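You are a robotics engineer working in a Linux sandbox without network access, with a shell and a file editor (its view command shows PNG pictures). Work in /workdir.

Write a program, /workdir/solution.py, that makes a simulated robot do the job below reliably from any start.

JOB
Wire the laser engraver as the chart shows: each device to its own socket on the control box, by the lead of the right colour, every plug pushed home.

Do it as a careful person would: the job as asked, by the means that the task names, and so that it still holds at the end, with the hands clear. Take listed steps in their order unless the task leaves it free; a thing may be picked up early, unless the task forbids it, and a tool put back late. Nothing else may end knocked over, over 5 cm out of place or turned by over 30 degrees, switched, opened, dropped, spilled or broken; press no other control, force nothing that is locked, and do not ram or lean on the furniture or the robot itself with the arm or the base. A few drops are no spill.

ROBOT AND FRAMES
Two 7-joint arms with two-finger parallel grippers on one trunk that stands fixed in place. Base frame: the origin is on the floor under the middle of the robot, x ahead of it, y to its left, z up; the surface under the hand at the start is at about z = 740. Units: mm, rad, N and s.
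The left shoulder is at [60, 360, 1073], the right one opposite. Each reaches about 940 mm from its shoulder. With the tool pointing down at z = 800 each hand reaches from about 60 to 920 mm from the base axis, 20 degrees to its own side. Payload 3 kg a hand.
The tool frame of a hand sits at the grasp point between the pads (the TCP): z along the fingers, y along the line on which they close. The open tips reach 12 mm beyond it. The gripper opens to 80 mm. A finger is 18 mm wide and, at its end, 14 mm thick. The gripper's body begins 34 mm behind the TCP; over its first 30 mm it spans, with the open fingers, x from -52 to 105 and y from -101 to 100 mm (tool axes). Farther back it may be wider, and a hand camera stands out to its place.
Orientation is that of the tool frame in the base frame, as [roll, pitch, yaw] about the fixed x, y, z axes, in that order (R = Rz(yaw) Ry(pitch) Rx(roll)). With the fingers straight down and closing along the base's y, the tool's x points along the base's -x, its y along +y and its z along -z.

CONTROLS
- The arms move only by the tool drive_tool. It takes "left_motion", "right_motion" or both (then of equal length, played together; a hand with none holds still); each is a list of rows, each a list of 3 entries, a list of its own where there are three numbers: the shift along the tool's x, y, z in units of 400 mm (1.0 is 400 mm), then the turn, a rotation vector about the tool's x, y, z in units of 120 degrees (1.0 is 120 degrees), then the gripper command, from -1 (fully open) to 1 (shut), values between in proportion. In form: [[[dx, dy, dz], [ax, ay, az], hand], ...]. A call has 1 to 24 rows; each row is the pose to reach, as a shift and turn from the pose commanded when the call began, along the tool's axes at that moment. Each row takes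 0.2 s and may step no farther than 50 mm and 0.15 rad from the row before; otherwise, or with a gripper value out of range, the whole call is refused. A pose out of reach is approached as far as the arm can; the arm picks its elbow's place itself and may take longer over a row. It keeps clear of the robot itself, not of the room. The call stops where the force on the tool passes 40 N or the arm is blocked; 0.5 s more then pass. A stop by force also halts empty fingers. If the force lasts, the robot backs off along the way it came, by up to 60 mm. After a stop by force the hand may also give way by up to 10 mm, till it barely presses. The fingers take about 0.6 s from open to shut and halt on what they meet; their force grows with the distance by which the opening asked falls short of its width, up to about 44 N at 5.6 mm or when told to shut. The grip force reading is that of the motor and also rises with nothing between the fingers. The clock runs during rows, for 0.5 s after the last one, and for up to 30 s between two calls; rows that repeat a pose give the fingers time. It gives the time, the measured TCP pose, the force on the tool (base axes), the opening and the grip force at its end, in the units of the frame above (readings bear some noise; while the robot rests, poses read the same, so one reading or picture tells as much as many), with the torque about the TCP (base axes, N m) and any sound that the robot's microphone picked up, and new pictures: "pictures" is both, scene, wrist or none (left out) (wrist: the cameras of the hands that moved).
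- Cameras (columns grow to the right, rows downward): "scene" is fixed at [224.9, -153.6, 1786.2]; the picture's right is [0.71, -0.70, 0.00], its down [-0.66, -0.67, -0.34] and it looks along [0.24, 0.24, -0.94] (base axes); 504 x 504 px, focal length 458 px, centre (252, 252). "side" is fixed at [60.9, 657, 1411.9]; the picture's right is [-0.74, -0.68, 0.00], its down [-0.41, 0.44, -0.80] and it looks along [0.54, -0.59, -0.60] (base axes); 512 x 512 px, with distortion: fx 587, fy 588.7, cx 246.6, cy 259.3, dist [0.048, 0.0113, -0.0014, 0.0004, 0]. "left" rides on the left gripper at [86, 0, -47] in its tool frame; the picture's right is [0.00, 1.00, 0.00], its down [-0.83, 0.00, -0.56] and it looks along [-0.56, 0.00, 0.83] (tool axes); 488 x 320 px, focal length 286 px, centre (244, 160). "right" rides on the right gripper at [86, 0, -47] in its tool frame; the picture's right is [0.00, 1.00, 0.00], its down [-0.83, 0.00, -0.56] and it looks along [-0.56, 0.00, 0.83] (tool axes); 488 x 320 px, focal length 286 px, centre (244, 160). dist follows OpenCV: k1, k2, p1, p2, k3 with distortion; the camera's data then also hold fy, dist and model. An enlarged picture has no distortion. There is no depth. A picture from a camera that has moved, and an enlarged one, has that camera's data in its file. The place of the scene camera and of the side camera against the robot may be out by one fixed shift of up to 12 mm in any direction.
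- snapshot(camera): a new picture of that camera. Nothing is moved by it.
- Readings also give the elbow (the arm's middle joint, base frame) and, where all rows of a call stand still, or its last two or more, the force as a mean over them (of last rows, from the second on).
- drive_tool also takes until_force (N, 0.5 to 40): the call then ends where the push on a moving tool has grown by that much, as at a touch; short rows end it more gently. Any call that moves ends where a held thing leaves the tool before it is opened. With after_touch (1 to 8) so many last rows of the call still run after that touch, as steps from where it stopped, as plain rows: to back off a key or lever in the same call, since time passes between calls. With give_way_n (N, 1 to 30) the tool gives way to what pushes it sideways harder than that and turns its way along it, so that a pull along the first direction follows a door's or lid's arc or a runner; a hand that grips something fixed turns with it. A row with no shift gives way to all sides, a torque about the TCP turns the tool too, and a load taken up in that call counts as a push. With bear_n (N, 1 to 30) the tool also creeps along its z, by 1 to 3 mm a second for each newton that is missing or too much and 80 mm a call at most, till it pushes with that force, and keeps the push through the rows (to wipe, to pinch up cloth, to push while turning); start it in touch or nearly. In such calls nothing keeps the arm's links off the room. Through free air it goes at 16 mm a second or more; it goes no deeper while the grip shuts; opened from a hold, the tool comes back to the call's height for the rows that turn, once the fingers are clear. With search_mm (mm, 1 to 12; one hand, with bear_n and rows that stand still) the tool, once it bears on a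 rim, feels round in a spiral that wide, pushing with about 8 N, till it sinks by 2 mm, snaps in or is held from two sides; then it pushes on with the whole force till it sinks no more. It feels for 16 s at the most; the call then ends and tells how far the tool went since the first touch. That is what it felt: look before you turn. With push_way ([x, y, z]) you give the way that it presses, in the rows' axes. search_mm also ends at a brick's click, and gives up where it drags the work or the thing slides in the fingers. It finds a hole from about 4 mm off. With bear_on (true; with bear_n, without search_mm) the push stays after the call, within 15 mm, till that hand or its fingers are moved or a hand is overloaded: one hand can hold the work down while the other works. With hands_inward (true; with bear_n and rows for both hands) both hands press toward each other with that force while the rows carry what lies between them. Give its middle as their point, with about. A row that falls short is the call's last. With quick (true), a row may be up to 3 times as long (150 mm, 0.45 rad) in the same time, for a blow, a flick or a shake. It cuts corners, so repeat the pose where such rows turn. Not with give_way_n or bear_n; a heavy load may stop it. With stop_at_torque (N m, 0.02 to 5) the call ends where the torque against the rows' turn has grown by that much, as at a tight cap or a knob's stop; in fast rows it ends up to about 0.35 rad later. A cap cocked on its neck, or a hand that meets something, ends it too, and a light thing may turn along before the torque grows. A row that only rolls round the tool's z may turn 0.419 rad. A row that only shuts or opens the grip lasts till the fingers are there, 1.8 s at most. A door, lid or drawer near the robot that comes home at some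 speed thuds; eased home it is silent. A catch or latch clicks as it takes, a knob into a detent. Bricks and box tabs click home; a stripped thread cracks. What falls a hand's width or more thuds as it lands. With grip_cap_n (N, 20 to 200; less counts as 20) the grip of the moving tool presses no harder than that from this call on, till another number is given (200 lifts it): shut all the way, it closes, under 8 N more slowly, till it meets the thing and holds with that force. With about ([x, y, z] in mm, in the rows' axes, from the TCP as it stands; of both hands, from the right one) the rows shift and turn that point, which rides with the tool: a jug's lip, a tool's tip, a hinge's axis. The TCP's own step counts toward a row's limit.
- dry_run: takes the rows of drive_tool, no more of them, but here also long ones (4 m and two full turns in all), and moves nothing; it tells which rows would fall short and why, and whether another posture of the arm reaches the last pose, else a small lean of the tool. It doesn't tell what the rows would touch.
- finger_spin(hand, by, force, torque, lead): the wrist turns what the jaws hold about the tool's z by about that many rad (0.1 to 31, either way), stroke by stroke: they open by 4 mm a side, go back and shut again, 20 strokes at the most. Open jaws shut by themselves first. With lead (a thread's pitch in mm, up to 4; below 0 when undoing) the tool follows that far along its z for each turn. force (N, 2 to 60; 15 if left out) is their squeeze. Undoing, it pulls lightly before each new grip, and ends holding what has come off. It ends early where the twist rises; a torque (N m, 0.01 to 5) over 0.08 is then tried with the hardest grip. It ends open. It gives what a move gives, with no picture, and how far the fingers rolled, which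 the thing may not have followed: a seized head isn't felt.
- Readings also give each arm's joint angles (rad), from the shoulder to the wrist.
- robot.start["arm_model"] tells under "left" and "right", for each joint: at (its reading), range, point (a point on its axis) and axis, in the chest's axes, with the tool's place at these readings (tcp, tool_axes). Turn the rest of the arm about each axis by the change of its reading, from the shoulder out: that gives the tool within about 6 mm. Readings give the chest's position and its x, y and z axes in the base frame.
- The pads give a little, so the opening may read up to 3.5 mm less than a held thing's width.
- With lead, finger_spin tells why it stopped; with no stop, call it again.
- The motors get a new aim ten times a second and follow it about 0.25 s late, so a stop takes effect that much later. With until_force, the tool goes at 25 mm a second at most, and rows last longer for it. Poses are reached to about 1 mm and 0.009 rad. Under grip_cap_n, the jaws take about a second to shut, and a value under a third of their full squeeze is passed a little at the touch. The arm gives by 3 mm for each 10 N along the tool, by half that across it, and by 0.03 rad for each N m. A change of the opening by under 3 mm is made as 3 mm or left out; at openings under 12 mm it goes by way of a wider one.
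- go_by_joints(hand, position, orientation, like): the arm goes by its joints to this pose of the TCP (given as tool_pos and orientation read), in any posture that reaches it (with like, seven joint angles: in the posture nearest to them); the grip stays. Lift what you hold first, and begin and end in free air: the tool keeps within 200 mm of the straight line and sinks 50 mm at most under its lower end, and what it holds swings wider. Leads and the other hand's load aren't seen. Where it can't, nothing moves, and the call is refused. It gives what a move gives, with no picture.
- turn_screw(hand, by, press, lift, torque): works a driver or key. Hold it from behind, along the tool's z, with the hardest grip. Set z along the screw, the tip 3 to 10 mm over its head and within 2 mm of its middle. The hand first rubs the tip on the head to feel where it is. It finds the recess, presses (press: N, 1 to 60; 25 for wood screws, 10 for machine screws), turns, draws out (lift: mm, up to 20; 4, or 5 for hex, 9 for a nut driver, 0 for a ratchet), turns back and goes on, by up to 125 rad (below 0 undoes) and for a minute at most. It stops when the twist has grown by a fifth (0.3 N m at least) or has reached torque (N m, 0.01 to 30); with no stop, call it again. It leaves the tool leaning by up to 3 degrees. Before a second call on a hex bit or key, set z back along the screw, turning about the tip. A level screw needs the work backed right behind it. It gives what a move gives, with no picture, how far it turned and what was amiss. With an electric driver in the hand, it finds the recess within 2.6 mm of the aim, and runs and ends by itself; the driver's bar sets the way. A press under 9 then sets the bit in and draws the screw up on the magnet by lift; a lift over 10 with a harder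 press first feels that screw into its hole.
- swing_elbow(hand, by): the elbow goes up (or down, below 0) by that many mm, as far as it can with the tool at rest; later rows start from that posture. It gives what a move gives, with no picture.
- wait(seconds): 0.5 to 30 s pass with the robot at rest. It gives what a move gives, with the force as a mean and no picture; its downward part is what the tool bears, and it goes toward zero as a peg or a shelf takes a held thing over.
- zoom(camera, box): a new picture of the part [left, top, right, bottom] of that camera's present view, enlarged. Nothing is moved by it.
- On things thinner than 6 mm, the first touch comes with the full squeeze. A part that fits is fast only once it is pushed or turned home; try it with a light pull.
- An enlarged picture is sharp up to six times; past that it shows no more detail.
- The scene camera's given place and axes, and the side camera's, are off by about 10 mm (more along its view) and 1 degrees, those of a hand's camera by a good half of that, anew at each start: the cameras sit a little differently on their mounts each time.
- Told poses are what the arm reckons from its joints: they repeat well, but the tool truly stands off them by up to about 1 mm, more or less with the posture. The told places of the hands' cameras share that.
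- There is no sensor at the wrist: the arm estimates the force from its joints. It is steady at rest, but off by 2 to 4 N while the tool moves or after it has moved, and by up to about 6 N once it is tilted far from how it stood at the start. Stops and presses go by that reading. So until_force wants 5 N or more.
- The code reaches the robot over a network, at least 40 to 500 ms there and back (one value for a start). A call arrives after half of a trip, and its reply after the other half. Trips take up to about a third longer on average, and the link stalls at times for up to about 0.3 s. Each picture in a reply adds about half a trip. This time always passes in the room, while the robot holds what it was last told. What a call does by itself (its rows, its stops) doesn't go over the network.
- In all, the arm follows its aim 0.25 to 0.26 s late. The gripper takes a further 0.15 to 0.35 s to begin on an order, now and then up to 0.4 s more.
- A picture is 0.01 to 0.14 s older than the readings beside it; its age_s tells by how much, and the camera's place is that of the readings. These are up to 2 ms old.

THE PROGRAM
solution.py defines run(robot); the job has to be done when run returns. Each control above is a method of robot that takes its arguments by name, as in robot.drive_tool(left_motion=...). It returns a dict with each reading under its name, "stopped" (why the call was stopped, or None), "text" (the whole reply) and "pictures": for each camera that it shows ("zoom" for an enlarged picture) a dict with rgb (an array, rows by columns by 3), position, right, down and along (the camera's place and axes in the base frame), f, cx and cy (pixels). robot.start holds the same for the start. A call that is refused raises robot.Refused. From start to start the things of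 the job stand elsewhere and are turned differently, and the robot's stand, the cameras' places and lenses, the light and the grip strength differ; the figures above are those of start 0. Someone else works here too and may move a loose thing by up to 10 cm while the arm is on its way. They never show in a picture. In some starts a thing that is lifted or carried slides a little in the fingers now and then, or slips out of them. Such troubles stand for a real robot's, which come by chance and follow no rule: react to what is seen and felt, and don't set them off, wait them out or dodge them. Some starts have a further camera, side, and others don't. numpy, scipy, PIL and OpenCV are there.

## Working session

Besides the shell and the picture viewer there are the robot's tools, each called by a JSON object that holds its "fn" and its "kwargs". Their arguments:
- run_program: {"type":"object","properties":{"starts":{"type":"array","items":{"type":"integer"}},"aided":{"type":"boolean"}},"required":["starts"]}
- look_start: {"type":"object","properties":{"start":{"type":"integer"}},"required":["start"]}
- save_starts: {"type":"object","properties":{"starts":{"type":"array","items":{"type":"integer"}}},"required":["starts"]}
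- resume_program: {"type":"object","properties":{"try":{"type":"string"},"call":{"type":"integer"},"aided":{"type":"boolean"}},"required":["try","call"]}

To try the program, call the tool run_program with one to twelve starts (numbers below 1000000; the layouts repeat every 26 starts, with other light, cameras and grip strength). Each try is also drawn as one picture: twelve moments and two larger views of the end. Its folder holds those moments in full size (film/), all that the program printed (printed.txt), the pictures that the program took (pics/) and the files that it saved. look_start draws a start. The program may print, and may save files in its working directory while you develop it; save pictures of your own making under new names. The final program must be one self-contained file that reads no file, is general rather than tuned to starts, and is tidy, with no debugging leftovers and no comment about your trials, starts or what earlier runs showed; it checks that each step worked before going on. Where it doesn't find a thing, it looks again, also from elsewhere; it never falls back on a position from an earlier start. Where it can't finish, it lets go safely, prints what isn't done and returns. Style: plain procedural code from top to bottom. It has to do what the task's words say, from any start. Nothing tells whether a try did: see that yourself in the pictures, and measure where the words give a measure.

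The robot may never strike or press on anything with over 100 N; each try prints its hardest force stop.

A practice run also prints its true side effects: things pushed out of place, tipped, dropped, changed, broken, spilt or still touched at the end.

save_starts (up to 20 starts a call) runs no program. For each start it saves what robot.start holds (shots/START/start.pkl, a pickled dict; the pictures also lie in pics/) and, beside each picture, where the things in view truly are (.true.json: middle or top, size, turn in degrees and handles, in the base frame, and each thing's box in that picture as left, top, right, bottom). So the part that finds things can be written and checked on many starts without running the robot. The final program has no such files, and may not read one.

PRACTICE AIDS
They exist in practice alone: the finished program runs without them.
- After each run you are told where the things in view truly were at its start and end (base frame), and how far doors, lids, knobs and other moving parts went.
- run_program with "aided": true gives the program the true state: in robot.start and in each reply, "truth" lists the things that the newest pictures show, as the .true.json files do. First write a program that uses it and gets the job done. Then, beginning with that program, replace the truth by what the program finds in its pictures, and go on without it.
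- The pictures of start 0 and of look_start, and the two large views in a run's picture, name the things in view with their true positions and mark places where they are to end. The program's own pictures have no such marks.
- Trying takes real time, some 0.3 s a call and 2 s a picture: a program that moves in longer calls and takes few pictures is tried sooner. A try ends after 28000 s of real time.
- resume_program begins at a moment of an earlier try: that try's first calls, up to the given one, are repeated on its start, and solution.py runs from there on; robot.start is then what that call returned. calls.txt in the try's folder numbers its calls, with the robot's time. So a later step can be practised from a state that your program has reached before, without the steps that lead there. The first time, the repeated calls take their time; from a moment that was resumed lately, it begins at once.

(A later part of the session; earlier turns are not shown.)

```bash
cd /workdir && cat src/g_hands.py src/z_debug.py; cat build.sh; cat brief.py
```

```text
# ---------------------------------------------------------------- handling plugs

def approach(s, hand, plug, others, planner, slide):
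    """Hover over the plug, look at it anew and bring the open fingers round it. Gives the plan."""
    plan = planner(s, hand, plug, others, slide)
    set_opening(s, hand, plan.opening, wait=False)
    if not move(s, hand, [*plan.position[:2], 900], (plan.angles[0], 0)):
        return None
    s.robot.tag = 'hover'  #DBG
    near = find_plugs(s, corrected(snapshot(s, hand), s.mount[hand]), plug.centre, 45, per_mm=2)
    dbg(s, 'hover', *[show(s, p) for p in near])  #DBG
    again = [other for other in near if other.colour == plug.colour and apart(plug, other) < 12]
    if not again:
        return None
    plug.centre = again[0].centre
    plug.yaw += (again[0].yaw - plug.yaw + 90) % 180 - 90
    plan = planner(s, hand, plug, others, slide) or plan
    set_opening(s, hand, plan.opening, wait=False)
    if (move(s, hand, plan.entry + [0, 0, 60], plan.angles, step=25)
            and all(move(s, hand, point, step=10, until_force=10) for point in (plan.entry, plan.position))):
        return plan
    return None


def holding(s, hand):
    return 10 < gap(s, hand) < 15


def grip_level(s, hand, plan):
    """Grip the plug lightly, press it level on the table and grip it hard.

    Gives the TCP's height over the plug's axis, or None. A plug whose tail was raised by its
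    cord sinks in the pressing and is gripped anew, that much higher up.
    """
    position = plan.position
    for _ in range(3):
        set_opening(s, hand, 0)
        if not 10 < gap(s, hand) < 21:
            break
        hold_still(s, hand, 7, bear_n=15, push_way=(-tool_axes(plan.angles)[2]).tolist())
        here, _ = tool_pose(s, hand)
        above = here[2] - LYING_Z
        move(s, hand, here + [0, 0, 6], grip_cap_n=200)
        dbg(s, 'gripped', gap(s, hand), above)  #DBG
        if abs(above - GRIP_ABOVE) < 2.8:
            return above if holding(s, hand) else None
        set_opening(s, hand, plan.opening)
        position = position + [0, 0, np.clip(1.4 * (GRIP_ABOVE - above), -4, 6)]
        move(s, hand, position, plan.angles, until_force=10)
    dbg(s, 'no grip', gap(s, hand))  #DBG
    return None


def let_go(s, hand):
    set_opening(s, hand, max(gap(s, hand) + 10, 24))


def put_down(s, hand, plug, others, plan):
    """Lay the held plug on a free place near where it came from. Gives that place."""
    offset = plan.position - plug.centre + [0, 0, 0.5]
    taken = list(others)
    for _ in range(3):
        place = free_place(s, plug, taken)
        here, _ = tool_pose(s, hand)
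        level = max(here[2], LYING_Z + offset[2] + 22)
        dbg(s, 'put down', place - plug.centre, gap(s, hand))  #DBG
        if gap(s, hand) < 2:
            break
        over = [*(place + offset)[:2], level]
        for point, angles in (([*here[:2], level], None), (over, None), (over, plan.angles)):
            if not move(s, hand, point, angles, until_force=15):
                break
        here, _ = tool_pose(s, hand)
        if move(s, hand, [*here[:2], LYING_Z + offset[2]], step=10, until_force=8):
            break
        taken.append(SimpleNamespace(centre=place))
    let_go(s, hand)
    return tool_pose(s, hand)[0] - offset


def carry(s, hand, plan, above):
    """Take the held plug to just before its socket, turning it clear of the devices."""
    here, (yaw, tilt, _) = tool_pose(s, hand)
    before = plan.socket.place + [-PLUG_HALF[0] - PIN_LENGTH - GRIP_BEHIND - 8, 0, above]
    clear = s.front - 120
    way = [(here + [0, 0, 30], (yaw, tilt))]
    if plan.manner == "high":
        level = here[2] + 110 + abs(before[1] - here[1]) / 4
        way += [([clear, here[1] + 0.2 * (before[1] - here[1]), level], (0.7 * yaw, 0)),
                ([s.front - 70, before[1], level], (0, 0))]
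    else:
        start = here[1]
        if plan.manner == "from the middle":    # the other plug then stays behind, beside the socket
            start = SIDE[hand] * min(SIDE[hand] * start, SIDE[hand] * before[1] - 120)
        level = here[2] + (80 if plan.manner == "low" else 55)
        way += [([min(here[0], clear), start, level], (yaw, 0)),
                ([clear, before[1], max(before[2] + 25, level)], (0, 0))]
    way += [(before + [0, 0, 20], (0, tilt)), (before, (0, tilt))]
    peek(s, hand, plan.socket, 'grip')  #DBG
    for place, angles in way:
        if not (move(s, hand, place, angles, until_force=15) and holding(s, hand)):
            dbg(s, 'carry failed', s.now[hand + '_finger_gap'], s.now[hand + '_ft_force'])  #DBG
            return False
    peek(s, hand, plan.socket, 'before')  #DBG
    return True


def push_home(s, hand):
    """Push straight on against the arm's own spring, then ease off."""
    goal = tool_pose(s, hand)[0] + [11, 0, 0]
    move(s, hand, goal, step=2, until_force=37)
    dbg(s, 'push on', s.now.get('heard'), s.now[hand + '_ft_force'])  #DBG
    if not s.now["stopped"]:
        move(s, hand, 2 * tool_pose(s, hand)[0] - goal, step=5)


def insert(s, hand, socket):
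    """Feel the pin into the socket and push. Tells whether the plug snapped home."""
    start, angles = tool_pose(s, hand)
    for search in (5, 10):
        s.heard = ""
        hold_still(s, hand, bear_n=30, search_mm=search, push_way=tool_axes(angles)[0].tolist())
        depth = s.now.get(f"the {hand} tool went since the first touch", [0])[0]
        dbg(s, 'insert', socket.name, s.now.get('heard'), tool_pose(s, hand)[0] - start, depth, gap(s, hand), (s.now['stopped'] or '')[28:50])  #DBG
        if "snap" not in s.heard and depth > 2:
            push_home(s, hand)
        if "snap" in s.heard:
            socket.tool = tool_pose(s, hand)
            return True
        move(s, hand, start, angles, step=10)
        peek(s, hand, socket, 'back')  #DBG
        if not holding(s, hand):
            break
    return False


def plug_in(s, hand, plug, others, plan):
    """Take the plug that lies between the fingers home, or else lay it down again."""
    above = grip_level(s, hand, plan)
    if above is None:
        let_go(s, hand)
    elif carry(s, hand, plan, above) and insert(s, hand, plan.socket):
        plan.socket.filled = True
        let_go(s, hand)
    else:
        put_down(s, hand, plug, others, plan)


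def wire_lead(s, hand):
    """Plug in both ends of the lead of this hand that is next within reach."""
    colours = {socket.colour for socket in s.sockets if socket.hand == hand and not socket.filled}
    laid = np.zeros(3)
    for _ in range(7):
        if not any(empty_sockets(s, colour) for colour in colours):
            break
        choice = choose(s, hand, survey(s, hand, colours), colours, laid)
        if choice is None:
            break
        plug, others, planner, slide = choice
        dbg(s, 'choice', show(s, plug), planner.__name__, slide, plan_route(s, plug)[1])  #DBG
        colours, laid = {plug.colour}, np.zeros(3)
        s.misses.append((plug.centre, planner))
        plan = approach(s, hand, plug, others, planner, slide)
        if plan and planner is plan_grip:
            plug_in(s, hand, plug, others, plan)
        elif plan:
            set_opening(s, hand, 0)
            laid = put_down(s, hand, plug, others, plan)
        rise(s, hand)
        save(s)  #DBG


def stands_out(s, hand, socket):
    """How far the plug's tail is seen from the socket, or None where no plug is seen."""
    for aside in (0, 30, -30):
        place_camera(s, hand, [s.front - 100, socket.place[1] + aside, 1010], (0, -10))
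        s.robot.tag = 'seat'  #DBG
        view = corrected(snapshot(s, hand), s.mount[hand])
        masks, brightness = lead_masks(view)
        image = 2 * brightness if socket.colour == "white" else masks[socket.colour]
        top = patch(view, image, socket.place, 180, np.arange(44), np.array([-11, -4, 0, 4, 11]), PLUG_HALF[2])
        body = top[:, 1:4].min(1) - top[:, [0, 4]].mean(1) > 0.3
        body = np.flatnonzero(ndimage.binary_opening(body, np.ones(7)))
        dbg(s, 'seat', socket.name, len(body), body[-1:])  #DBG
        if len(body) >= 10:
            return body[-1]
    return None


def push_again(s, hand, socket):
    """Grip a plug that stands in its socket and push it home. Tells whether it is there."""
    position, angles = socket.tool
    set_opening(s, hand, 26, wait=False)
    move(s, hand, position + [-20, 0, 90], angles)
    move(s, hand, position - [4, 0, 0], until_force=10)
    set_opening(s, hand, 0)
    held = holding(s, hand)
    if held:
        hold_still(s, hand, grip_cap_n=200)
        push_home(s, hand)
    let_go(s, hand)
    rise(s, hand)
    return held


def check_sockets(s, hand):
    """Look at each plug that was put in, and put right what has worked loose."""
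    for socket in sorted(s.sockets, key=lambda socket: abs(socket.place[1] - s.box[1])):
        if socket.hand == hand and socket.filled:
            out = stands_out(s, hand, socket)
            socket.filled = out is not None and (out < 37 or push_again(s, hand, socket))


def run(robot):
    robot = Tap(robot)  #DBG
    s = SimpleNamespace(robot=robot, now=robot.start, heard="", mount={}, sockets=[], misses=[],
                        yaw={"left": 0.0, "right": 0.0}, grip={"left": -1.0, "right": -1.0})
    if not map_installation(s):
        print("Not done: the sockets were not found, so no lead is plugged in.")
        return
    for turn in range(6):
        for hand in SIDE:
            wire_lead(s, hand)
            park(s, hand)
        if turn >= 2:
            for hand in SIDE:
                check_sockets(s, hand)
                park(s, hand)
        if all(socket.filled for socket in s.sockets):
            break
    save(s)  #DBG
    missing = [socket.name for socket in s.sockets if not socket.filled]
    print("Not done: no plug in " + ", ".join(missing) if missing else "All twelve plugs are home.")
import pickle
def dbg(s, *a):
    with np.printoptions(precision=1, suppress=True, linewidth=250):
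        line = (f"[{s.now['clock']:.0f} #{s.robot.n}] " if s else '   ') + ' '.join(f'{x:.2f}' if isinstance(x, (float, np.floating)) else str(x) for x in a)
    open('debug.txt', 'a').write(line + '\n')
class Tap:
    def __init__(self, robot):
        self.r = robot; self.start = robot.start; self.Refused = robot.Refused; self.n = 0; self.log = []; self.tag = ''
    def __getattr__(self, name):
        f = getattr(self.r, name)
        def call(**kw):
            out = f(**kw); self.n += 1
            if name in ('snapshot', 'zoom'):
                P = list(out['pictures'].values())[0]
                self.log.append(dict(n=self.n, tag=self.tag, hand=kw['camera'], P=P, truth=out.get('truth'), state={k: v for k, v in out.items() if k not in ('pictures', 'text', 'truth')}))
            return out
        return call
def save(s):
    pickle.dump(dict(log=s.robot.log, s={k: v for k, v in vars(s).items() if k not in ('robot', 'now', 'misses', 'clutter')}), open('log.pkl', 'wb'))
def show(s, p):
    return f"{p.colour}({s.front - p.centre[0]:.0f},{p.centre[1] - s.box[1]:.0f},{p.yaw:.0f}d,{p.score:.2f}{',cov' if p.covered else ''})"
def trace(s, hand):
    p, a = tool_pose(s, hand)
    open('joints.txt', 'a').write(f"{s.robot.n} {hand[0]} {np.round(p).astype(int).tolist()} {np.round(a).astype(int).tolist()} q{np.round(s.now[hand + '_joint angles'], 1).tolist()} e{np.round(s.now[hand + '_elbow']).astype(int).tolist()} F{np.round(s.now[hand + '_ft_force']).astype(int).tolist()} g{s.now[hand + '_finger_gap']} {s.now.get('heard') or ''} {(s.now['stopped'] or '')[:70]}\n")
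def peek(s, hand, socket, what):
    s.robot.tag = 'held'
    r = s.robot.snapshot(camera=hand)
    here, angles = tool_pose(s, hand)
    T = [t for t in r.get('truth') or [] if t['name'] == socket.colour + ' plug' and np.linalg.norm(t['centre'] - here) < 30]
    s.robot.log[-1]['pose'] = (here, angles, socket.colour, what)
    if T: dbg(s, '   peek', what, T[0]['centre'] - socket.place, 'in hand', (T[0]['centre'] - here) @ turned(angles[0]), 'tilt', T[0]['tilt'])
cd /workdir && cat src/[a-y]_*.py src/z_debug.py > solution.py && python3 -m py_compile solution.py && wc -l solution.py
import sys,re
for run in sys.argv[1:]:
    print('==',run); line=''
    for l in open(f'/workdir/runs/{run}/debug.txt'):
        m=re.match(r'\[(\d+) #(\d+)\] +(.*)',l)
        if not m: continue
        t,n,x=m.groups()
        x=x.replace(' on the control box','-box').replace(' on the device','-dev').replace('plan_','')
        w=x.split()
        if w[0]=='choice':
            if line: print(line)
            line=f'#{n} {w[1]} {w[2]}'+('' if w[3]=='26' else w[3])+(' HIGH' if w[-1]=='high' else '')
        elif w[0]=='gripped': line+=f' g{float(w[1]):.1f}/{float(w[2]):.1f}'
        elif w[0]=='insert':
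            m=re.match(r'insert (\S+) (.*?) \[(.*)\] (\S+)',x); line+=f' | {m[1]} {m[2]} d{float(m[4]):.1f}'+('' if m[2]=='snap' else ' ['+' '.join(m[3].split())+']')
        elif w[0]=='push': line+=' push:'+w[2]
        elif w[0]=='put': line+=' put['+','.join(str(int(float(v))) for v in re.search(r'\[(.*)\]',x)[1].split()[:2])+']g'+w[-1][:-1]
        elif w[0]=='MISS':
            v=re.findall(r'\[(.*?)\]',x); e=[round(float(a)) for a in v[2].split()]
            if 'stopped' in x or max(map(abs,e))>12: line+=f' {"STOP" if "stopped" in x else "MISS"}#{n}{e}'.replace(', ',',')
        elif w[0]=='peek':
            if w[1]=='before':
                e=[float(a) for a in re.findall(r'\[(.*?)\]',x)[0].split()]
                if abs(e[1])>1.9 or abs(e[2])>1.9 or abs(e[0]+32)>4 or int(w[-1])<86: line+=f' OFF{e}t{w[-1]}'
        elif w[0]=='seat':
            if int(w[2])<14 or int(w[3][1:-1])>35: line+=f'\n  seat#{n} {w[1]} {w[2]} {w[3]}'
        elif w[0]=='survey':
            if int(w[2])>4: line+=f'\n  survey#{n} {w[2]} '+' '.join(w[3:])
        elif w[0]=='hover':
            if len(w)==1: line+=' hover:none'
        elif w[0]!='mount': line+=' '+x[:40]
    print(line)
```

{"fn": "run_program", "kwargs": {"starts": [1,3,6,7,8,9,10,11], "aided": true}}

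```text
start 1: the program ran to its end; ended at 1105 s after 440 calls; force stops 0; side effects: none; picture: runs/020_start1/film.png
truly, at the start (base frame, mm): blue lead middle [624.0, 313.0, 743.0]; blue plug middle [680.0, 233.0, 747.0], turned -68.0 degrees; blue plug middle [642.0, 217.0, 747.0], turned 117.0 degrees; green lead middle [471.0, 319.0, 743.0]; green plug middle [513.0, 197.0, 747.0], turned -117.0 degrees; green plug middle [471.0, 191.0, 747.0], turned -117.0 degrees; red lead middle [664.0, 288.0, 744.0]; red plug middle [688.0, 132.0, 747.0], turned -87.0 degrees; red plug middle [646.0, 133.0, 747.0], turned -91.0 degrees; yellow lead middle [494.0, -74.0, 742.0]; yellow plug middle [512.0, 98.0, 747.0], turned -127.0 degrees; yellow plug middle [470.0, 97.0, 747.0], turned -120.0 degrees; white lead middle [634.0, 0.0, 747.0]; white plug middle [599.0, 125.0, 747.0], turned 137.0 degrees; white plug middle [561.0, 109.0, 747.0], turned -67.0 degrees; orange lead middle [604.0, -72.0, 743.0]
truly, at the end (base frame, mm): blue lead middle [658.0, 254.0, 762.0]; blue plug middle [750.0, 295.0, 780.0], turned 47.0 degrees; blue plug middle [750.0, 210.0, 780.0], turned 30.0 degrees; green lead middle [639.0, 288.0, 762.0]; green plug middle [751.0, 400.0, 780.0], turned 83.0 degrees; green plug middle [751.0, 170.0, 780.0], turned 2.0 degrees; red lead middle [666.0, 308.0, 766.0]; red plug middle [751.0, 130.0, 780.0], turned 111.0 degrees; red plug middle [750.0, 505.0, 780.0], turned 131.0 degrees; yellow lead middle [627.0, -127.0, 785.0]; yellow plug middle [750.0, -335.0, 830.0], turned -166.0 degrees; yellow plug middle [750.0, 90.0, 781.0], turned 22.0 degrees; white lead middle [652.0, -82.0, 784.0]; white plug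 middle [751.0, 50.0, 780.0], turned -48.0 degrees; white plug middle [751.0, -205.0, 830.0], turned -155.0 degrees; orange lead middle [667.0, -34.0, 761.0]
All twelve plugs are home.

start 3: the program ran to its end; ended at 55 s after 42 calls; force stops 0; side effects: none; picture: runs/020_start3/film.png
truly, at the start (base frame, mm): blue lead middle [722.0, 185.0, 743.0]; blue plug middle [697.0, 90.0, 747.0], turned -129.0 degrees; blue plug middle [659.0, 110.0, 747.0], turned -122.0 degrees; green lead middle [538.0, 289.0, 743.0]; green plug middle [509.0, 164.0, 747.0], turned -2.0 degrees; green plug middle [470.0, 180.0, 747.0], turned 78.0 degrees; red lead middle [530.0, 207.0, 745.0]; red plug middle [587.0, 61.0, 747.0], turned -103.0 degrees; red plug middle [546.0, 51.0, 747.0], turned -115.0 degrees; yellow lead middle [477.0, -104.0, 742.0]; yellow plug middle [499.0, 68.0, 747.0], turned -128.0 degrees; yellow plug middle [457.0, 68.0, 747.0], turned -121.0 degrees; white lead middle [640.0, -214.0, 742.0]; white plug middle [658.0, -82.0, 747.0], turned -122.0 degrees; white plug middle [616.0, -83.0, 747.0], turned -96.0 degrees; orange lead middle [748.0, -166.0, 743.0]
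truly, at the end (base frame, mm): blue lead middle [722.0, 185.0, 743.0]; blue plug middle [697.0, 90.0, 747.0], turned -129.0 degrees; blue plug middle [659.0, 110.0, 747.0], turned -122.0 degrees; green lead middle [538.0, 289.0, 743.0]; green plug middle [509.0, 164.0, 747.0], turned -2.0 degrees; green plug middle [470.0, 180.0, 747.0], turned 78.0 degrees; red lead middle [530.0, 207.0, 745.0]; red plug middle [587.0, 61.0, 747.0], turned -103.0 degrees; red plug middle [546.0, 51.0, 747.0], turned -115.0 degrees; yellow lead middle [477.0, -104.0, 742.0]; yellow plug middle [499.0, 68.0, 747.0], turned -128.0 degrees; yellow plug middle [457.0, 68.0, 747.0], turned -121.0 degrees; white lead middle [640.0, -214.0, 742.0]; white plug middle [658.0, -82.0, 747.0], turned -122.0 degrees; white plug middle [616.0, -83.0, 747.0], turned -96.0 degrees; orange lead middle [748.0, -166.0, 743.0]
Not done: the sockets were not found, so no lead is plugged in.

start 6: the program ran to its end; ended at 1157 s after 598 calls; force stops 0; side effects: none; picture: runs/020_start6/film.png
truly, at the start (base frame, mm): blue lead middle [632.0, 199.0, 743.0]; blue plug middle [622.0, 100.0, 747.0], turned 80.0 degrees; blue plug middle [584.0, 116.0, 747.0], turned -152.0 degrees; green lead middle [369.0, 253.0, 745.0]; green plug middle [407.0, 133.0, 747.0], turned -79.0 degrees; green plug middle [365.0, 124.0, 747.0], turned -81.0 degrees; red lead middle [376.0, 224.0, 742.0]; red plug middle [493.0, 115.0, 747.0], turned -145.0 degrees; red plug middle [460.0, 89.0, 747.0], turned 158.0 degrees; yellow lead middle [483.0, -284.0, 742.0]; yellow plug middle [420.0, -123.0, 747.0], turned -128.0 degrees; yellow plug middle [383.0, -143.0, 747.0], turned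 56.0 degrees; white lead middle [429.0, -142.0, 747.0]; white plug middle [489.0, -26.0, 747.0], turned -109.0 degrees; white plug middle [450.0, -12.0, 747.0], turned 36.0 degrees; orange lead middle [549.0, -205.0, 743.0]
truly, at the end (base frame, mm): blue lead middle [558.0, 199.0, 761.0]; blue plug middle [651.0, 245.0, 780.0], turned 126.0 degrees; blue plug middle [651.0, 160.0, 780.0], turned 30.0 degrees; green lead middle [540.0, 236.0, 761.0]; green plug middle [651.0, 350.0, 780.0], turned 95.0 degrees; green plug middle [651.0, 120.0, 780.0], turned 0.0 degrees; red lead middle [528.0, 267.0, 756.0]; red plug middle [651.0, 455.0, 780.0], turned 74.0 degrees; red plug middle [651.0, 80.0, 780.0], turned -8.0 degrees; yellow lead middle [406.0, -15.0, 683.0]; yellow plug middle [650.0, 40.0, 780.0], turned -145.0 degrees; yellow plug middle [326.0, -29.0, 434.0], turned -77.0 degrees; white lead middle [541.0, -132.0, 774.0]; white plug middle [651.0, -255.0, 830.0], turned -56.0 degrees; white plug middle [651.0, 0.0, 780.0], turned -128.0 degrees; orange lead middle [558.0, -87.0, 762.0]
Not done: no plug in X on the device

start 7: the program ran to its end; ended at 1063 s after 468 calls; force stops 0; side effects: none; picture: runs/020_start7/film.png
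truly, at the start (base frame, mm): blue lead middle [700.0, 221.0, 743.0]; blue plug middle [671.0, 127.0, 747.0], turned -132.0 degrees; blue plug middle [635.0, 148.0, 747.0], turned -124.0 degrees; green lead middle [552.0, 295.0, 745.0]; green plug middle [524.0, 178.0, 747.0], turned -118.0 degrees; green plug middle [466.0, 189.0, 747.0], turned -27.0 degrees; red lead middle [563.0, 187.0, 743.0]; red plug middle [611.0, 32.0, 747.0], turned 24.0 degrees; red plug middle [568.0, 27.0, 747.0], turned 23.0 degrees; yellow lead middle [448.0, -199.0, 742.0]; yellow plug middle [501.0, -34.0, 747.0], turned -19.0 degrees; yellow plug middle [459.0, -27.0, 747.0], turned -5.0 degrees; white lead middle [596.0, -230.0, 742.0]; white plug middle [604.0, -97.0, 747.0], turned -118.0 degrees; white plug middle [562.0, -101.0, 747.0], turned -92.0 degrees; orange lead middle [667.0, -149.0, 743.0]
truly, at the end (base frame, mm): blue lead middle [659.0, 154.0, 759.0]; blue plug middle [751.0, 195.0, 780.0], turned -167.0 degrees; blue plug middle [751.0, 110.0, 780.0], turned -76.0 degrees; green lead middle [673.0, 208.0, 770.0]; green plug middle [751.0, 70.0, 780.0], turned -73.0 degrees; green plug middle [751.0, 300.0, 780.0], turned 8.0 degrees; red lead middle [673.0, 221.0, 759.0]; red plug middle [751.0, 30.0, 780.0], turned -93.0 degrees; red plug middle [751.0, 404.0, 780.0], turned 91.0 degrees; yellow lead middle [625.0, -228.0, 776.0]; yellow plug middle [750.0, -435.0, 830.0], turned 119.0 degrees; yellow plug middle [750.0, -10.0, 781.0], turned -90.0 degrees; white lead middle [659.0, -186.0, 783.0]; white plug middle [751.0, -50.0, 780.0], turned -105.0 degrees; white plug middle [750.0, -305.0, 831.0], turned -169.0 degrees; orange lead middle [658.0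, -137.0, 760.0]
All twelve plugs are home.

start 8: the program ran to its end; ended at 963 s after 439 calls; force stops 0; side effects: none; picture: runs/020_start8/film.png
truly, at the start (base frame, mm): blue lead middle [601.0, 258.0, 743.0]; blue plug middle [671.0, 189.0, 747.0], turned -77.0 degrees; blue plug middle [635.0, 166.0, 747.0], turned -55.0 degrees; green lead middle [490.0, 301.0, 744.0]; green plug middle [458.0, 177.0, 747.0], turned -40.0 degrees; green plug middle [419.0, 194.0, 747.0], turned 129.0 degrees; red lead middle [519.0, 348.0, 743.0]; red plug middle [540.0, 190.0, 747.0], turned 89.0 degrees; red plug middle [509.0, 191.0, 747.0], turned -98.0 degrees; yellow lead middle [463.0, -69.0, 742.0]; yellow plug middle [469.0, 103.0, 747.0], turned -123.0 degrees; yellow plug middle [427.0, 100.0, 747.0], turned -116.0 degrees; white lead middle [567.0, -75.0, 742.0]; white plug middle [550.0, 57.0, 747.0], turned -107.0 degrees; white plug middle [510.0, 46.0, 747.0], turned -81.0 degrees; orange lead middle [687.0, -176.0, 743.0]
truly, at the end (base frame, mm): blue lead middle [608.0, 253.0, 760.0]; blue plug middle [701.0, 295.0, 780.0], turned -172.0 degrees; blue plug middle [700.0, 210.0, 780.0], turned -93.0 degrees; green lead middle [622.0, 313.0, 775.0]; green plug middle [700.0, 170.0, 780.0], turned -35.0 degrees; green plug middle [701.0, 400.0, 781.0], turned 2.0 degrees; red lead middle [609.0, 318.0, 768.0]; red plug middle [701.0, 130.0, 780.0], turned -92.0 degrees; red plug middle [701.0, 505.0, 780.0], turned 8.0 degrees; yellow lead middle [592.0, -125.0, 781.0]; yellow plug middle [701.0, 89.0, 780.0], turned -77.0 degrees; yellow plug middle [700.0, -336.0, 831.0], turned -127.0 degrees; white lead middle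 [608.0, -84.0, 785.0]; white plug middle [701.0, 49.0, 780.0], turned -90.0 degrees; white plug middle [701.0, -205.0, 830.0], turned -178.0 degrees; orange lead middle [608.0, -37.0, 761.0]
All twelve plugs are home.

start 9: the program ran to its end; ended at 1268 s after 631 calls; force stops 0; side effects: none; picture: runs/020_start9/film.png
truly, at the start (base frame, mm): blue lead middle [558.0, 138.0, 743.0]; blue plug middle [628.0, 69.0, 747.0], turned -72.0 degrees; blue plug middle [593.0, 46.0, 747.0], turned -63.0 degrees; green lead middle [430.0, 127.0, 743.0]; green plug middle [456.0, 1.0, 747.0], turned -124.0 degrees; green plug middle [414.0, 0.0, 747.0], turned -124.0 degrees; red lead middle [587.0, 121.0, 743.0]; red plug middle [660.0, -18.0, 747.0], turned -70.0 degrees; red plug middle [621.0, -32.0, 747.0], turned -70.0 degrees; yellow lead middle [467.0, -179.0, 742.0]; yellow plug middle [551.0, -33.0, 747.0], turned 59.0 degrees; yellow plug middle [514.0, -13.0, 747.0], turned 70.0 degrees; white lead middle [504.0, -264.0, 742.0]; white plug middle [544.0, -137.0, 747.0], turned -132.0 degrees; white plug middle [502.0, -131.0, 747.0], turned -155.0 degrees; orange lead middle [707.0, -262.0, 743.0]
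truly, at the end (base frame, mm): blue lead middle [619.0, 115.0, 766.0]; blue plug middle [701.0, 60.0, 780.0], turned -12.0 degrees; blue plug middle [701.0, 145.0, 780.0], turned -76.0 degrees; green lead middle [590.0, 137.0, 758.0]; green plug middle [701.0, 250.0, 780.0], turned 134.0 degrees; green plug middle [700.0, 20.0, 779.0], turned -145.0 degrees; red lead middle [623.0, 165.0, 760.0]; red plug middle [701.0, -20.0, 780.0], turned -151.0 degrees; red plug middle [701.0, 355.0, 780.0], turned -100.0 degrees; yellow lead middle [591.0, -270.0, 779.0]; yellow plug middle [701.0, -485.0, 830.0], turned -2.0 degrees; yellow plug middle [701.0, -60.0, 780.0], turned -89.0 degrees; white lead middle [595.0, -245.0, 780.0]; white plug middle [701.0, -355.0, 830.0], turned -164.0 degrees; white plug middle [701.0, -100.0, 780.0], turned 16.0 degrees; orange lead middle [608.0, -186.0, 761.0]
All twelve plugs are home.

start 10: the program ran to its end; ended at 1352 s after 589 calls; force stops 1, the hardest at 40 N; side effects: none; picture: runs/020_start10/film.png
truly, at the start (base frame, mm): blue lead middle [731.0, 199.0, 743.0]; blue plug middle [726.0, 100.0, 747.0], turned 96.0 degrees; blue plug middle [686.0, 113.0, 747.0], turned -171.0 degrees; green lead middle [467.0, 314.0, 743.0]; green plug middle [504.0, 191.0, 747.0], turned -119.0 degrees; green plug middle [462.0, 186.0, 747.0], turned -119.0 degrees; red lead middle [651.0, 199.0, 742.0]; red plug middle [609.0, 44.0, 747.0], turned -126.0 degrees; red plug middle [570.0, 61.0, 747.0], turned -164.0 degrees; yellow lead middle [527.0, -160.0, 742.0]; yellow plug middle [515.0, 12.0, 747.0], turned -133.0 degrees; yellow plug middle [474.0, 4.0, 747.0], turned -131.0 degrees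; white lead middle [597.0, -196.0, 743.0]; white plug middle [590.0, -63.0, 747.0], turned 3.0 degrees; white plug middle [549.0, -72.0, 747.0], turned 11.0 degrees; orange lead middle [648.0, -203.0, 744.0]
truly, at the end (base frame, mm): blue lead middle [659.0, 210.0, 760.0]; blue plug middle [751.0, 245.0, 780.0], turned 90.0 degrees; blue plug middle [751.0, 160.0, 780.0], turned -51.0 degrees; green lead middle [640.0, 236.0, 759.0]; green plug middle [751.0, 350.0, 780.0], turned 132.0 degrees; green plug middle [751.0, 120.0, 780.0], turned -151.0 degrees; red lead middle [680.0, 298.0, 760.0]; red plug middle [751.0, 80.0, 780.0], turned -71.0 degrees; red plug middle [751.0, 455.0, 781.0], turned 10.0 degrees; yellow lead middle [651.0, -176.0, 778.0]; yellow plug middle [750.0, 40.0, 780.0], turned -130.0 degrees; yellow plug middle [751.0, -385.0, 830.0], turned 170.0 degrees; white lead middle [683.0, -156.0, 775.0]; white plug middle [750.0, 0.0, 780.0], turned 100.0 degrees; white plug middle [750.0, -255.0, 831.0], turned -178.0 degrees; orange lead middle [684.0, -75.0, 767.0]
All twelve plugs are home.

start 11: the program ran to its end; ended at 2245 s after 1037 calls; force stops 4, the hardest at 49 N; side effects: none; picture: runs/020_start11/film.png
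truly, at the start (base frame, mm): blue lead middle [608.0, 405.0, 744.0]; blue plug middle [671.0, 327.0, 747.0], turned 59.0 degrees; blue plug middle [634.0, 314.0, 748.0], turned -61.0 degrees; green lead middle [442.0, 374.0, 743.0]; green plug middle [453.0, 246.0, 747.0], turned -131.0 degrees; green plug middle [411.0, 250.0, 747.0], turned -131.0 degrees; red lead middle [575.0, 307.0, 743.0]; red plug middle [626.0, 158.0, 747.0], turned -12.0 degrees; red plug middle [587.0, 145.0, 747.0], turned -55.0 degrees; yellow lead middle [459.0, -177.0, 743.0]; yellow plug middle [474.0, -10.0, 747.0], turned 102.0 degrees; yellow plug middle [395.0, -6.0, 748.0], turned -73.0 degrees; white lead middle [454.0, -42.0, 744.0]; white plug middle [529.0, 58.0, 747.0], turned -73.0 degrees; white plug middle [480.0, 98.0, 747.0], turned -39.0 degrees; orange lead middle [576.0, -99.0, 743.0]
truly, at the end (base frame, mm): blue lead middle [608.0, 304.0, 760.0]; blue plug middle [701.0, 345.0, 780.0], turned 158.0 degrees; blue plug middle [700.0, 260.0, 780.0], turned 61.0 degrees; green lead middle [590.0, 340.0, 761.0]; green plug middle [701.0, 450.0, 780.0], turned 46.0 degrees; green plug middle [700.0, 220.0, 781.0], turned -16.0 degrees; red lead middle [604.0, 366.0, 762.0]; red plug middle [700.0, 181.0, 780.0], turned -174.0 degrees; red plug middle [700.0, 555.0, 781.0], turned -52.0 degrees; yellow lead middle [617.0, -70.0, 782.0]; yellow plug middle [700.0, -285.0, 831.0], turned -90.0 degrees; yellow plug middle [701.0, 139.0, 780.0], turned 92.0 degrees; white lead middle [610.0, -62.0, 772.0]; white plug middle [700.0, -155.0, 829.0], turned -27.0 degrees; white plug middle [701.0, 99.0, 780.0], turned -84.0 degrees; orange lead middle [608.0, 12.0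, 760.0]
All twelve plugs are home.
```

```bash
cd /workdir && python3 brief.py $(ls runs | grep ^020 | sort -V)
```

```text
== 020_start1
 MISS#41[-28,-36,1]
#60 red(75,23,-90d,0.77) pinch put[-72,42]g27.1
#77 red(153,65,-100d,0.73) grip g13.1/8.5 | POWER-box snap d7.5
#100 red(121,23,-70d,0.68) grip g13.1/10.9 | POWER-dev snap d7.2 MISS#129[-11,-65,-1] MISS#137[-16,-1,-1]
  survey#138 9 white(166,15,110d,0.81) white(204,-0,110d,0.79) orange(127,-90,60d,0.73) yellow(252,-13,90d,0.73) yellow(294,-13,90d,0.72) orange(92,-113,60d,0.35,cov)
#138 orange(127,-90,60d,0.73) grip g13.1/11.1 | Y-dev snap d7.3
#161 orange(56,-128,60d,0.69) pinch put[-65,42]g27.1
#178 orange(114,-89,90d,0.70) grip-16 g13.1/10.2 | Y-box snap d6.4
#202 blue(84,124,-70d,0.68) pinch put[-86,-35]g27.1
#219 blue(166,89,-90d,0.76) grip g13.1/10.1 | AIR-dev snap d7.6
#242 blue(115,89,-60d,0.73) grip g13.1/10.7 | AIR-box snap d7.4
#266 white(153,6,80d,0.80) grip g13.1/11.3 | LASER-box snap d5.8
#289 white(209,1,90d,0.83) grip g13.1/11.6 | LASER-dev snap d7.3
#313 green(252,89,-80d,0.71) grip HIGH g13.1/11.0 | FAN-dev None d2.7 [12.7 -1.7 0.5] push:snap
#338 green(289,79,-120d,0.69) grip g13.1/11.3 | FAN-box snap d6.9
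#362 yellow(252,-13,90d,0.72) grip HIGH g13.1/10.9 | X-dev snap d7.0 MISS#382[-1,-17,-3]
#385 yellow(313,-21,110d,0.68) grip g13.1/11.6 | X-box snap d7.6 MISS#419[-25,-47,7] MISS#421[-25,-6,7]
  seat#422 LASER-box 42 [41] push:None
== 020_start3

== 020_start6
#60 blue(42,42,-110d,0.74) pinch put[-77,49]g27.0
#77 blue(117,92,-110d,0.67) pinch put[-24,7]g27.0
#94 blue(140,97,-110d,0.69) grip g13.0/9.7 | AIR-dev snap d6.6
#117 blue(94,86,-60d,0.73) grip g13.0/10.9 | AIR-box snap d6.6
  survey#155 9 white(215,-71,70d,0.81) white(176,-85,70d,0.80) orange(46,-195,60d,0.73) yellow(245,-183,120d,0.72) orange(82,-173,60d,0.71) yellow(282,-203,110d,0.37,cov)
#155 orange(46,-195,60d,0.73) pinch put[-73,56]g0.0
#168 orange(24,-193,50d,0.76) pinch put[-96,56]g29.5
#185 orange(121,-134,70d,0.70) grip g13.0/9.8 | Y-dev snap d7.2
#208 orange(37,-130,20d,0.68) pinch put[-83,49]g13.0
#225 orange(115,-79,60d,0.68) grip g13.0/11.1 | Y-box snap d6.1
#249 red(171,56,-50d,0.70) grip HIGH g13.0/10.6 | POWER-dev snap d7.3
#272 red(205,27,-60d,0.67) grip g13.0/11.3 | POWER-box snap d6.2
  survey#310 9 white(215,-71,70d,0.80) white(177,-85,70d,0.79) yellow(244,-182,120d,0.68) yellow(284,-202,100d,0.39)
#310 white(177,-85,70d,0.79) grip HIGH g13.0/10.8 | LASER-dev snap d6.4
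#333 white(217,-70,70d,0.75) grip g13.0/11.2 | LASER-box snap d7.6
#357 green(253,72,-90d,0.70) grip HIGH g13.0/10.9 | FAN-dev snap d7.2
#380 green(285,77,-110d,0.68) grip g13.0/10.5 | FAN-box snap d6.4
#404 yellow(243,-182,120d,0.64) grip g13.0/10.8 | X-box snap d7.9
  survey#441 9 
  survey#485 9 
  survey#529 9 
  survey#573 9 
== 020_start7
#60 blue(96,118,-120d,0.70) pinch put[-31,-35]g27.1
#77 blue(124,81,-130d,0.71) grip g13.2/10.7 | AIR-dev snap d6.1
#100 blue(129,85,-70d,0.71) grip-16 g13.0/11.3 | AIR-box snap d6.9
#124 orange(40,-80,70d,0.75) pinch put[-87,35]g27.1
#141 orange(124,-45,90d,0.74) grip g13.2/8.9 | Y-dev snap d6.8
#164 orange(86,-99,50d,0.72) pinch put[-34,21]g27.1
#181 orange(114,-81,60d,0.70) grip g13.2/10.6 | Y-box snap d7.5
#205 red(156,22,-80d,0.72) grip g13.0/11.1 | POWER-box snap d6.8
#228 red(198,-9,-60d,0.72) grip g13.2/10.2 | POWER-dev snap d6.1
#252 white(161,-106,90d,0.84) grip g13.2/10.8 | LASER-box snap d6.4
#275 white(105,-162,-90d,0.55) grip hover:none
#282 white(106,-161,-90d,0.53) grip-16 no grip 3.60
#295 white(251,-71,100d,0.53) grip g13.2/11.1 | LASER-dev snap d7.1
  survey#333 9 green(294,182,-170d,0.51) green(280,168,-150d,0.46)
#333 green(280,168,-150d,0.46) pinch put[12,-28]g27.1
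#350 green(268,140,-140d,0.66) grip g13.2/8.5 | FAN-box None d2.9 [17. -0.1 0.9] push:snap
#375 green(322,155,-160d,0.70) grip g13.0/10.7 | FAN-dev snap d6.8
#399 yellow(266,-41,90d,0.73) grip HIGH g13.2/11.2 | X-dev snap d7.1
#422 yellow(310,-37,100d,0.67) grip g13.0/10.7 | X-box snap d7.5
== 020_start8
#60 blue(43,78,-60d,0.72) pinch put[-76,-56]g27.1
#77 blue(107,26,-80d,0.67) pinch put[-27,-7]g27.1
#94 blue(131,21,-90d,0.70) grip g13.1/10.3 | AIR-dev snap d6.5
#117 blue(99,79,-50d,0.71) grip g13.1/11.2 | AIR-box snap d7.1
#141 orange(24,-190,100d,0.63) pinch put[-115,-14]g27.1
#158 orange(134,-202,120d,0.63) grip g13.1/9.9 | Y-dev snap d7.3
#181 orange(47,-124,20d,0.71) grip g13.1/10.5 | Y-box snap d6.1
#205 red(175,78,-90d,0.73) pinch put[40,0]g27.1
#222 red(131,80,-90d,0.72) grip g13.1/6.6 g12.9/13.1 | POWER-box snap d7.8
#250 red(209,58,-70d,0.64) grip g13.1/9.4 | POWER-dev snap d7.2
#274 white(164,-52,110d,0.78) grip g12.9/11.2 | LASER-box snap d5.8
#297 white(206,21,80d,0.80) grip g13.1/10.6 | LASER-dev snap d6.8
#321 green(256,64,-120d,0.67) grip g13.1/10.6 | FAN-box snap d7.2
#344 green(295,81,-120d,0.71) grip g13.1/10.6 | FAN-dev snap d6.7
#368 yellow(245,-7,90d,0.72) grip g12.9/10.9 | X-box snap d6.5
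#391 yellow(288,-7,80d,0.67) grip g13.1/10.7 | X-dev None d2.9 [15.3 -1.8 -0.6] push:snap
== 020_start9
#60 red(54,20,-70d,0.73) pinch put[-66,-56]g26.9
#77 red(119,-38,-70d,0.68) grip g12.9/8.8 | POWER-box snap d5.7
#100 red(93,6,-70d,0.68) pinch put[-26,-28]g26.9
#117 red(121,-22,-70d,0.67) grip-16 g12.9/11.6 | POWER-dev snap d7.7
#141 orange(30,-127,120d,0.66) pinch put[-88,-35]g27.3
#158 orange(118,-162,100d,0.64) pinch put[-30,-7]g26.9
#175 orange(145,-167,110d,0.65) grip g12.9/10.2 | Y-dev snap d7.1
#198 orange(62,-109,30d,0.68) grip g12.9/11.0 | Y-box snap d7.3
  survey#236 9 green(300,38,-90d,0.75) green(257,40,-90d,0.73) blue(123,85,-60d,0.70) blue(86,108,-60d,0.54)
#236 blue(86,108,-60d,0.54) pinch
  survey#257 9 blue(122,85,-60d,0.71) blue(86,108,-60d,0.53)
#257 blue(86,108,-60d,0.53) pinch-16
  survey#278 9 blue(122,85,-60d,0.71) blue(86,108,120d,0.55)
#278 blue(122,85,-60d,0.71) grip g12.9/10.9 | AIR-dev snap d7.0
  survey#315 9 blue(80,109,100d,0.52)
#315 blue(80,109,100d,0.52) pinch hover:none
  survey#336 9 blue(79,109,100d,0.50)
#336 blue(79,109,100d,0.50) pinch-16 hover:none
  survey#357 9 blue(80,109,110d,0.51)
#357 blue(80,109,110d,0.51) pinch hover:none
  survey#378 9 blue(79,109,100d,0.52)
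#378 blue(79,109,100d,0.52) pinch-16 hover:none
#386 yellow(164,6,60d,0.66) grip HIGH g12.9/11.8 | X-dev snap d6.8
#409 yellow(220,1,80d,0.67) grip g12.9/10.4 | X-box snap d7.0
  survey#447 9 green(300,39,-90d,0.75) green(258,40,-90d,0.75) blue(80,109,110d,0.51)
#447 green(258,40,-90d,0.75) grip HIGH g12.9/11.2 | FAN-dev snap d8.1
#470 green(276,70,-110d,0.70) grip g12.9/11.3 | FAN-box snap d7.5
#494 white(171,-97,80d,0.80) grip HIGH g12.9/11.0 | LASER-dev snap d6.8
#517 white(241,-85,110d,0.82) grip g12.9/10.6 | LASER-box snap d6.7
#567 blue(76,105,-80d,0.53) pinch put[-88,-7]g29.7
#584 blue(152,96,-110d,0.70) grip g12.9/9.5 | AIR-box snap d7.1
== 020_start10
#64 blue(37,41,-110d,0.74) pinch put[-97,42]g28.1
#81 blue(133,79,-140d,0.65) grip g13.4/10.1 | AIR-dev snap d7.5
#104 blue(95,111,-80d,0.71) pinch put[-95,-14]g27.1
#121 blue(182,98,-100d,0.70) grip g13.2/11.2 OFF[-42.5, 0.3, 0.6]t90 | AIR-box snap d8.6
#145 orange(60,-181,70d,0.67) pinch put[-60,56]g27.1
#164 orange(110,-140,60d,0.65) pinch put[-53,70]g27.1
#181 orange(165,-67,60d,0.70) pinch put[31,-21]g27.9
#198 orange(136,-86,60d,0.69) pinch put[15,-28]g27.1
#215 orange(117,-116,60d,0.70) grip g13.0/10.8 | Y-dev snap d6.9
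#238 orange(169,-93,120d,0.70) grip g13.4/8.2 | Y-box None d1.6 [11.9 -0.6 1.3] | Y-box None d2.1 [12.2 -0.3 1.6] STOP#258[-11,1,0] push:None put[28,21]g13.2
#271 orange(138,-70,90d,0.72) grip g14.1/10.7 | Y-box None d18.1 [31.7 -1.7 13.3] STOP#288[-11,0,0] push:None | Y-box None d0.9 [29. -5.4 -1.6] put[-30,0]g14.1 STOP#297[0,0,7] put[18,14]g14.1 STOP#301[0,0,6] put[-65,42]g14.1 STOP#305[0,0,6]
#313 red(151,-1,-90d,0.67) pinch put[31,-28]g27.1
#330 red(117,-29,-100d,0.69) grip g13.0/11.8 | POWER-box snap d7.7
#353 red(192,9,-90d,0.75) grip g13.0/10.7 | POWER-dev snap d7.1
#377 white(156,-81,100d,0.74) grip-16 g13.4/10.3 | LASER-box snap d7.0
#400 white(224,-123,110d,0.70) grip g13.4/10.7 | LASER-dev snap d7.8
#424 green(259,133,-80d,0.68) grip HIGH g13.0/11.1 | FAN-dev snap d8.0
#447 green(298,121,-120d,0.68) grip g13.2/10.8 | FAN-box snap d7.1
#471 orange(181,-24,100d,0.74) grip g13.0/11.3 | Y-box None d2.9 [12.6 0.5 3.] push:snap
#520 yellow(249,-47,100d,0.65) grip g13.0/10.5 | X-box snap d7.1
#543 yellow(292,-53,90d,0.72) grip g13.2/10.4 | X-dev snap d6.0 MISS#577[-13,-19,2]
== 020_start11
 MISS#41[-26,-35,2]
#60 blue(44,167,-60d,0.60) pinch put[-89,-49]g28.9
#77 blue(131,120,-80d,0.71) grip g12.9/9.5 | AIR-dev snap d6.4
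#100 blue(94,105,-50d,0.66) grip g12.9/9.6 | AIR-box snap d6.5
#124 orange(64,-194,50d,0.73) pinch put[-76,56]g27.0
#141 orange(137,-138,70d,0.67) grip g12.9/10.0 | Y-dev snap d7.0
#164 orange(38,-129,20d,0.64) pinch put[-82,49]g12.9
#181 orange(114,-76,50d,0.66) grip g12.9/10.1 | Y-box snap d6.0
#205 red(88,1,-70d,0.68) pinch put[-88,-35]g27.0
#222 red(175,-34,-90d,0.73) grip g12.9/10.6 | POWER-box snap d7.7
#245 red(128,-19,-60d,0.68) grip g12.9/11.3 | POWER-dev None d3.1 [14.6 -0.6 2.9] push:snap
#271 white(186,-101,70d,0.76) grip HIGH g12.9/10.9 | LASER-dev snap d6.1
#294 white(236,-52,80d,0.73) grip g12.9/10.8 | LASER-box snap d7.0
#318 green(263,86,-90d,0.69) grip HIGH g12.9/11.1 | FAN-dev snap d7.8
#341 green(302,88,-120d,0.69) grip g12.9/11.1 | FAN-box snap d7.7
#369 yellow(217,-134,130d,0.52) grip g15.2/9.9
#388 yellow(216,-133,130d,0.52) grip-16 g13.7/9.0 OFF[-23.2, 0.5, 0.7]t79 | X-box None d20.3 [21.4 -0.3 -3.1] STOP#405[-10,2,-1] push:None | X-box None d6.2 [20.7 2.7 1.2] push:None put[25,21]g2.6
#423 yellow(227,-61,0d,0.71) grip-16 no grip 0.00
#436 yellow(92,-15,0d,0.71) grip g14.1/8.9 OFF[-32.2, -0.5, 4.7]t71 | X-box None d3.6 [15. -0.3 2.4] STOP#453[-11,0,0] push:None | X-box None d1.3 [16.3 -1.4 0.3] put[-28,28]g14.1
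#469 yellow(122,13,0d,0.66) grip g14.1/11.2 OFF[-33.2, 0.5, 5.7]t66 | X-box None d19.9 [32.8 -5.3 15.9] STOP#486[-11,2,-1] push:None | X-box None d1.1 [30.2 -6.9 -2.6] put[-6,28]g14.1 STOP#495[0,1,9] put[0,-28]g14.1 STOP#499[0,0,9] put[-34,70]g14.1 STOP#503[0,1,9]
#510 yellow(171,80,10d,0.62) grip g14.1/10.1 OFF[-32.2, 1.5, 6.7]t61 | X-box None d20.6 [32.3 -1.3 15.4] STOP#527[-11,1,-1] push:None | X-box None d0.7 [30.8 -6.3 -2.1] put[13,-21]g14.1 STOP#536[0,0,8] put[-21,35]g14.1 STOP#540[0,0,8] put[41,-63]g14.1 STOP#544[0,0,8]
#551 yellow(142,11,10d,0.63) grip g14.1/9.3 OFF[-32.2, -0.5, 5.7]t69 | X-box None d4.7 [16.3 0.2 3.] STOP#568[-11,0,0] push:None | X-box None d2.8 [16.7 0.1 2.] STOP#572[-10,0,0] push:None put[6,-28]g14.1
#609 yellow(141,-17,0d,0.69) grip-16 g14.1/9.3 OFF[-33.2, -0.5, 3.7]t68 | X-box None d20.5 [32.6 0.1 17.8] STOP#626[-11,1,0] push:None | X-box None d0.9 [30.5 -6.3 -1.] put[5,-28]g14.1 STOP#635[0,0,10] put[-1,28]g14.1 STOP#639[1,0,10] put[-15,77]g14.1 STOP#643[0,1,9]
#650 yellow(168,59,10d,0.60) grip g14.1/9.5 OFF[-33.2, -0.5, 5.7]t60 | X-box None d19.6 [32.6 -0.9 14.3] STOP#667[-11,1,0] push:None | X-box None d0.3 [30.8 -10. 5.4] put[11,-28]g14.1 STOP#676[0,0,6] put[-16,28]g14.1 STOP#680[0,1,6] put[39,-70]g14.1 STOP#684[0,1,6]
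#691 yellow(146,-15,-20d,0.64) pinch put[-10,-28]g13.3
#708 yellow(156,-42,-20d,0.65) grip g14.1/7.0 g13.3/11.0 OFF[-31.2, 0.5, 2.7]t78 | X-box None d0.6 [11.9 -1.4 2.7] | X-box None d3.5 [12.5 -0.6 4.1] push:None put[5,28]g13.3
#747 yellow(143,-5,-10d,0.70) pinch-16 put[0,-28]g13.7
#764 yellow(143,-31,-10d,0.67) pinch-16 put[0,-28]g13.3
#781 yellow(143,-56,-20d,0.65) grip-16 g14.1/7.6 g13.3/10.3 OFF[-33.2, 0.5, 3.7]t74 | X-box None d2.0 [14.5 0.1 3.8] | X-box None d3.0 [14.4 -0.6 3.2] push:None put[8,28]g13.3
#844 yellow(230,13,110d,0.61) grip g14.1/9.1 OFF[-33.2, -0.5, 6.7]t61 | X-box None d13.4 [26. -0.5 10.4] push:None | X-box None d1.4 [27.9 -4.5 1.8] put[-27,-7]g14.1 STOP#871[1,0,5] put[35,7]g14.1 STOP#875[1,0,5] put[84,21]g14.1 STOP#879[0,0,5]
#886 yellow(145,25,120d,0.56) grip-16 g13.3/9.9 carry failed 13.30 [0.6, -1.5, -2.2] put[-27,14]g13.3
#907 yellow(182,50,110d,0.65) grip-16 g13.3/7.1 g12.9/11.8 | X-box snap d7.0
#935 yellow(131,-3,-20d,0.63) pinch put[9,28]g13.3
#952 yellow(117,30,-20d,0.60) grip-16 g14.1/8.7 OFF[-32.1, -0.1, 5.2]t72 | X-dev None d4.4 [14.5 -1.7 3.9] push:None | X-dev None d0.0 [15. -10.1 -1.6] put[-17,-28]g13.3
#986 yellow(142,12,-20d,0.70) grip-16 g13.3/6.3 g12.9/11.4 | X-dev snap d7.4 MISS#1025[-17,-32,5] MISS#1027[-16,6,5]
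```

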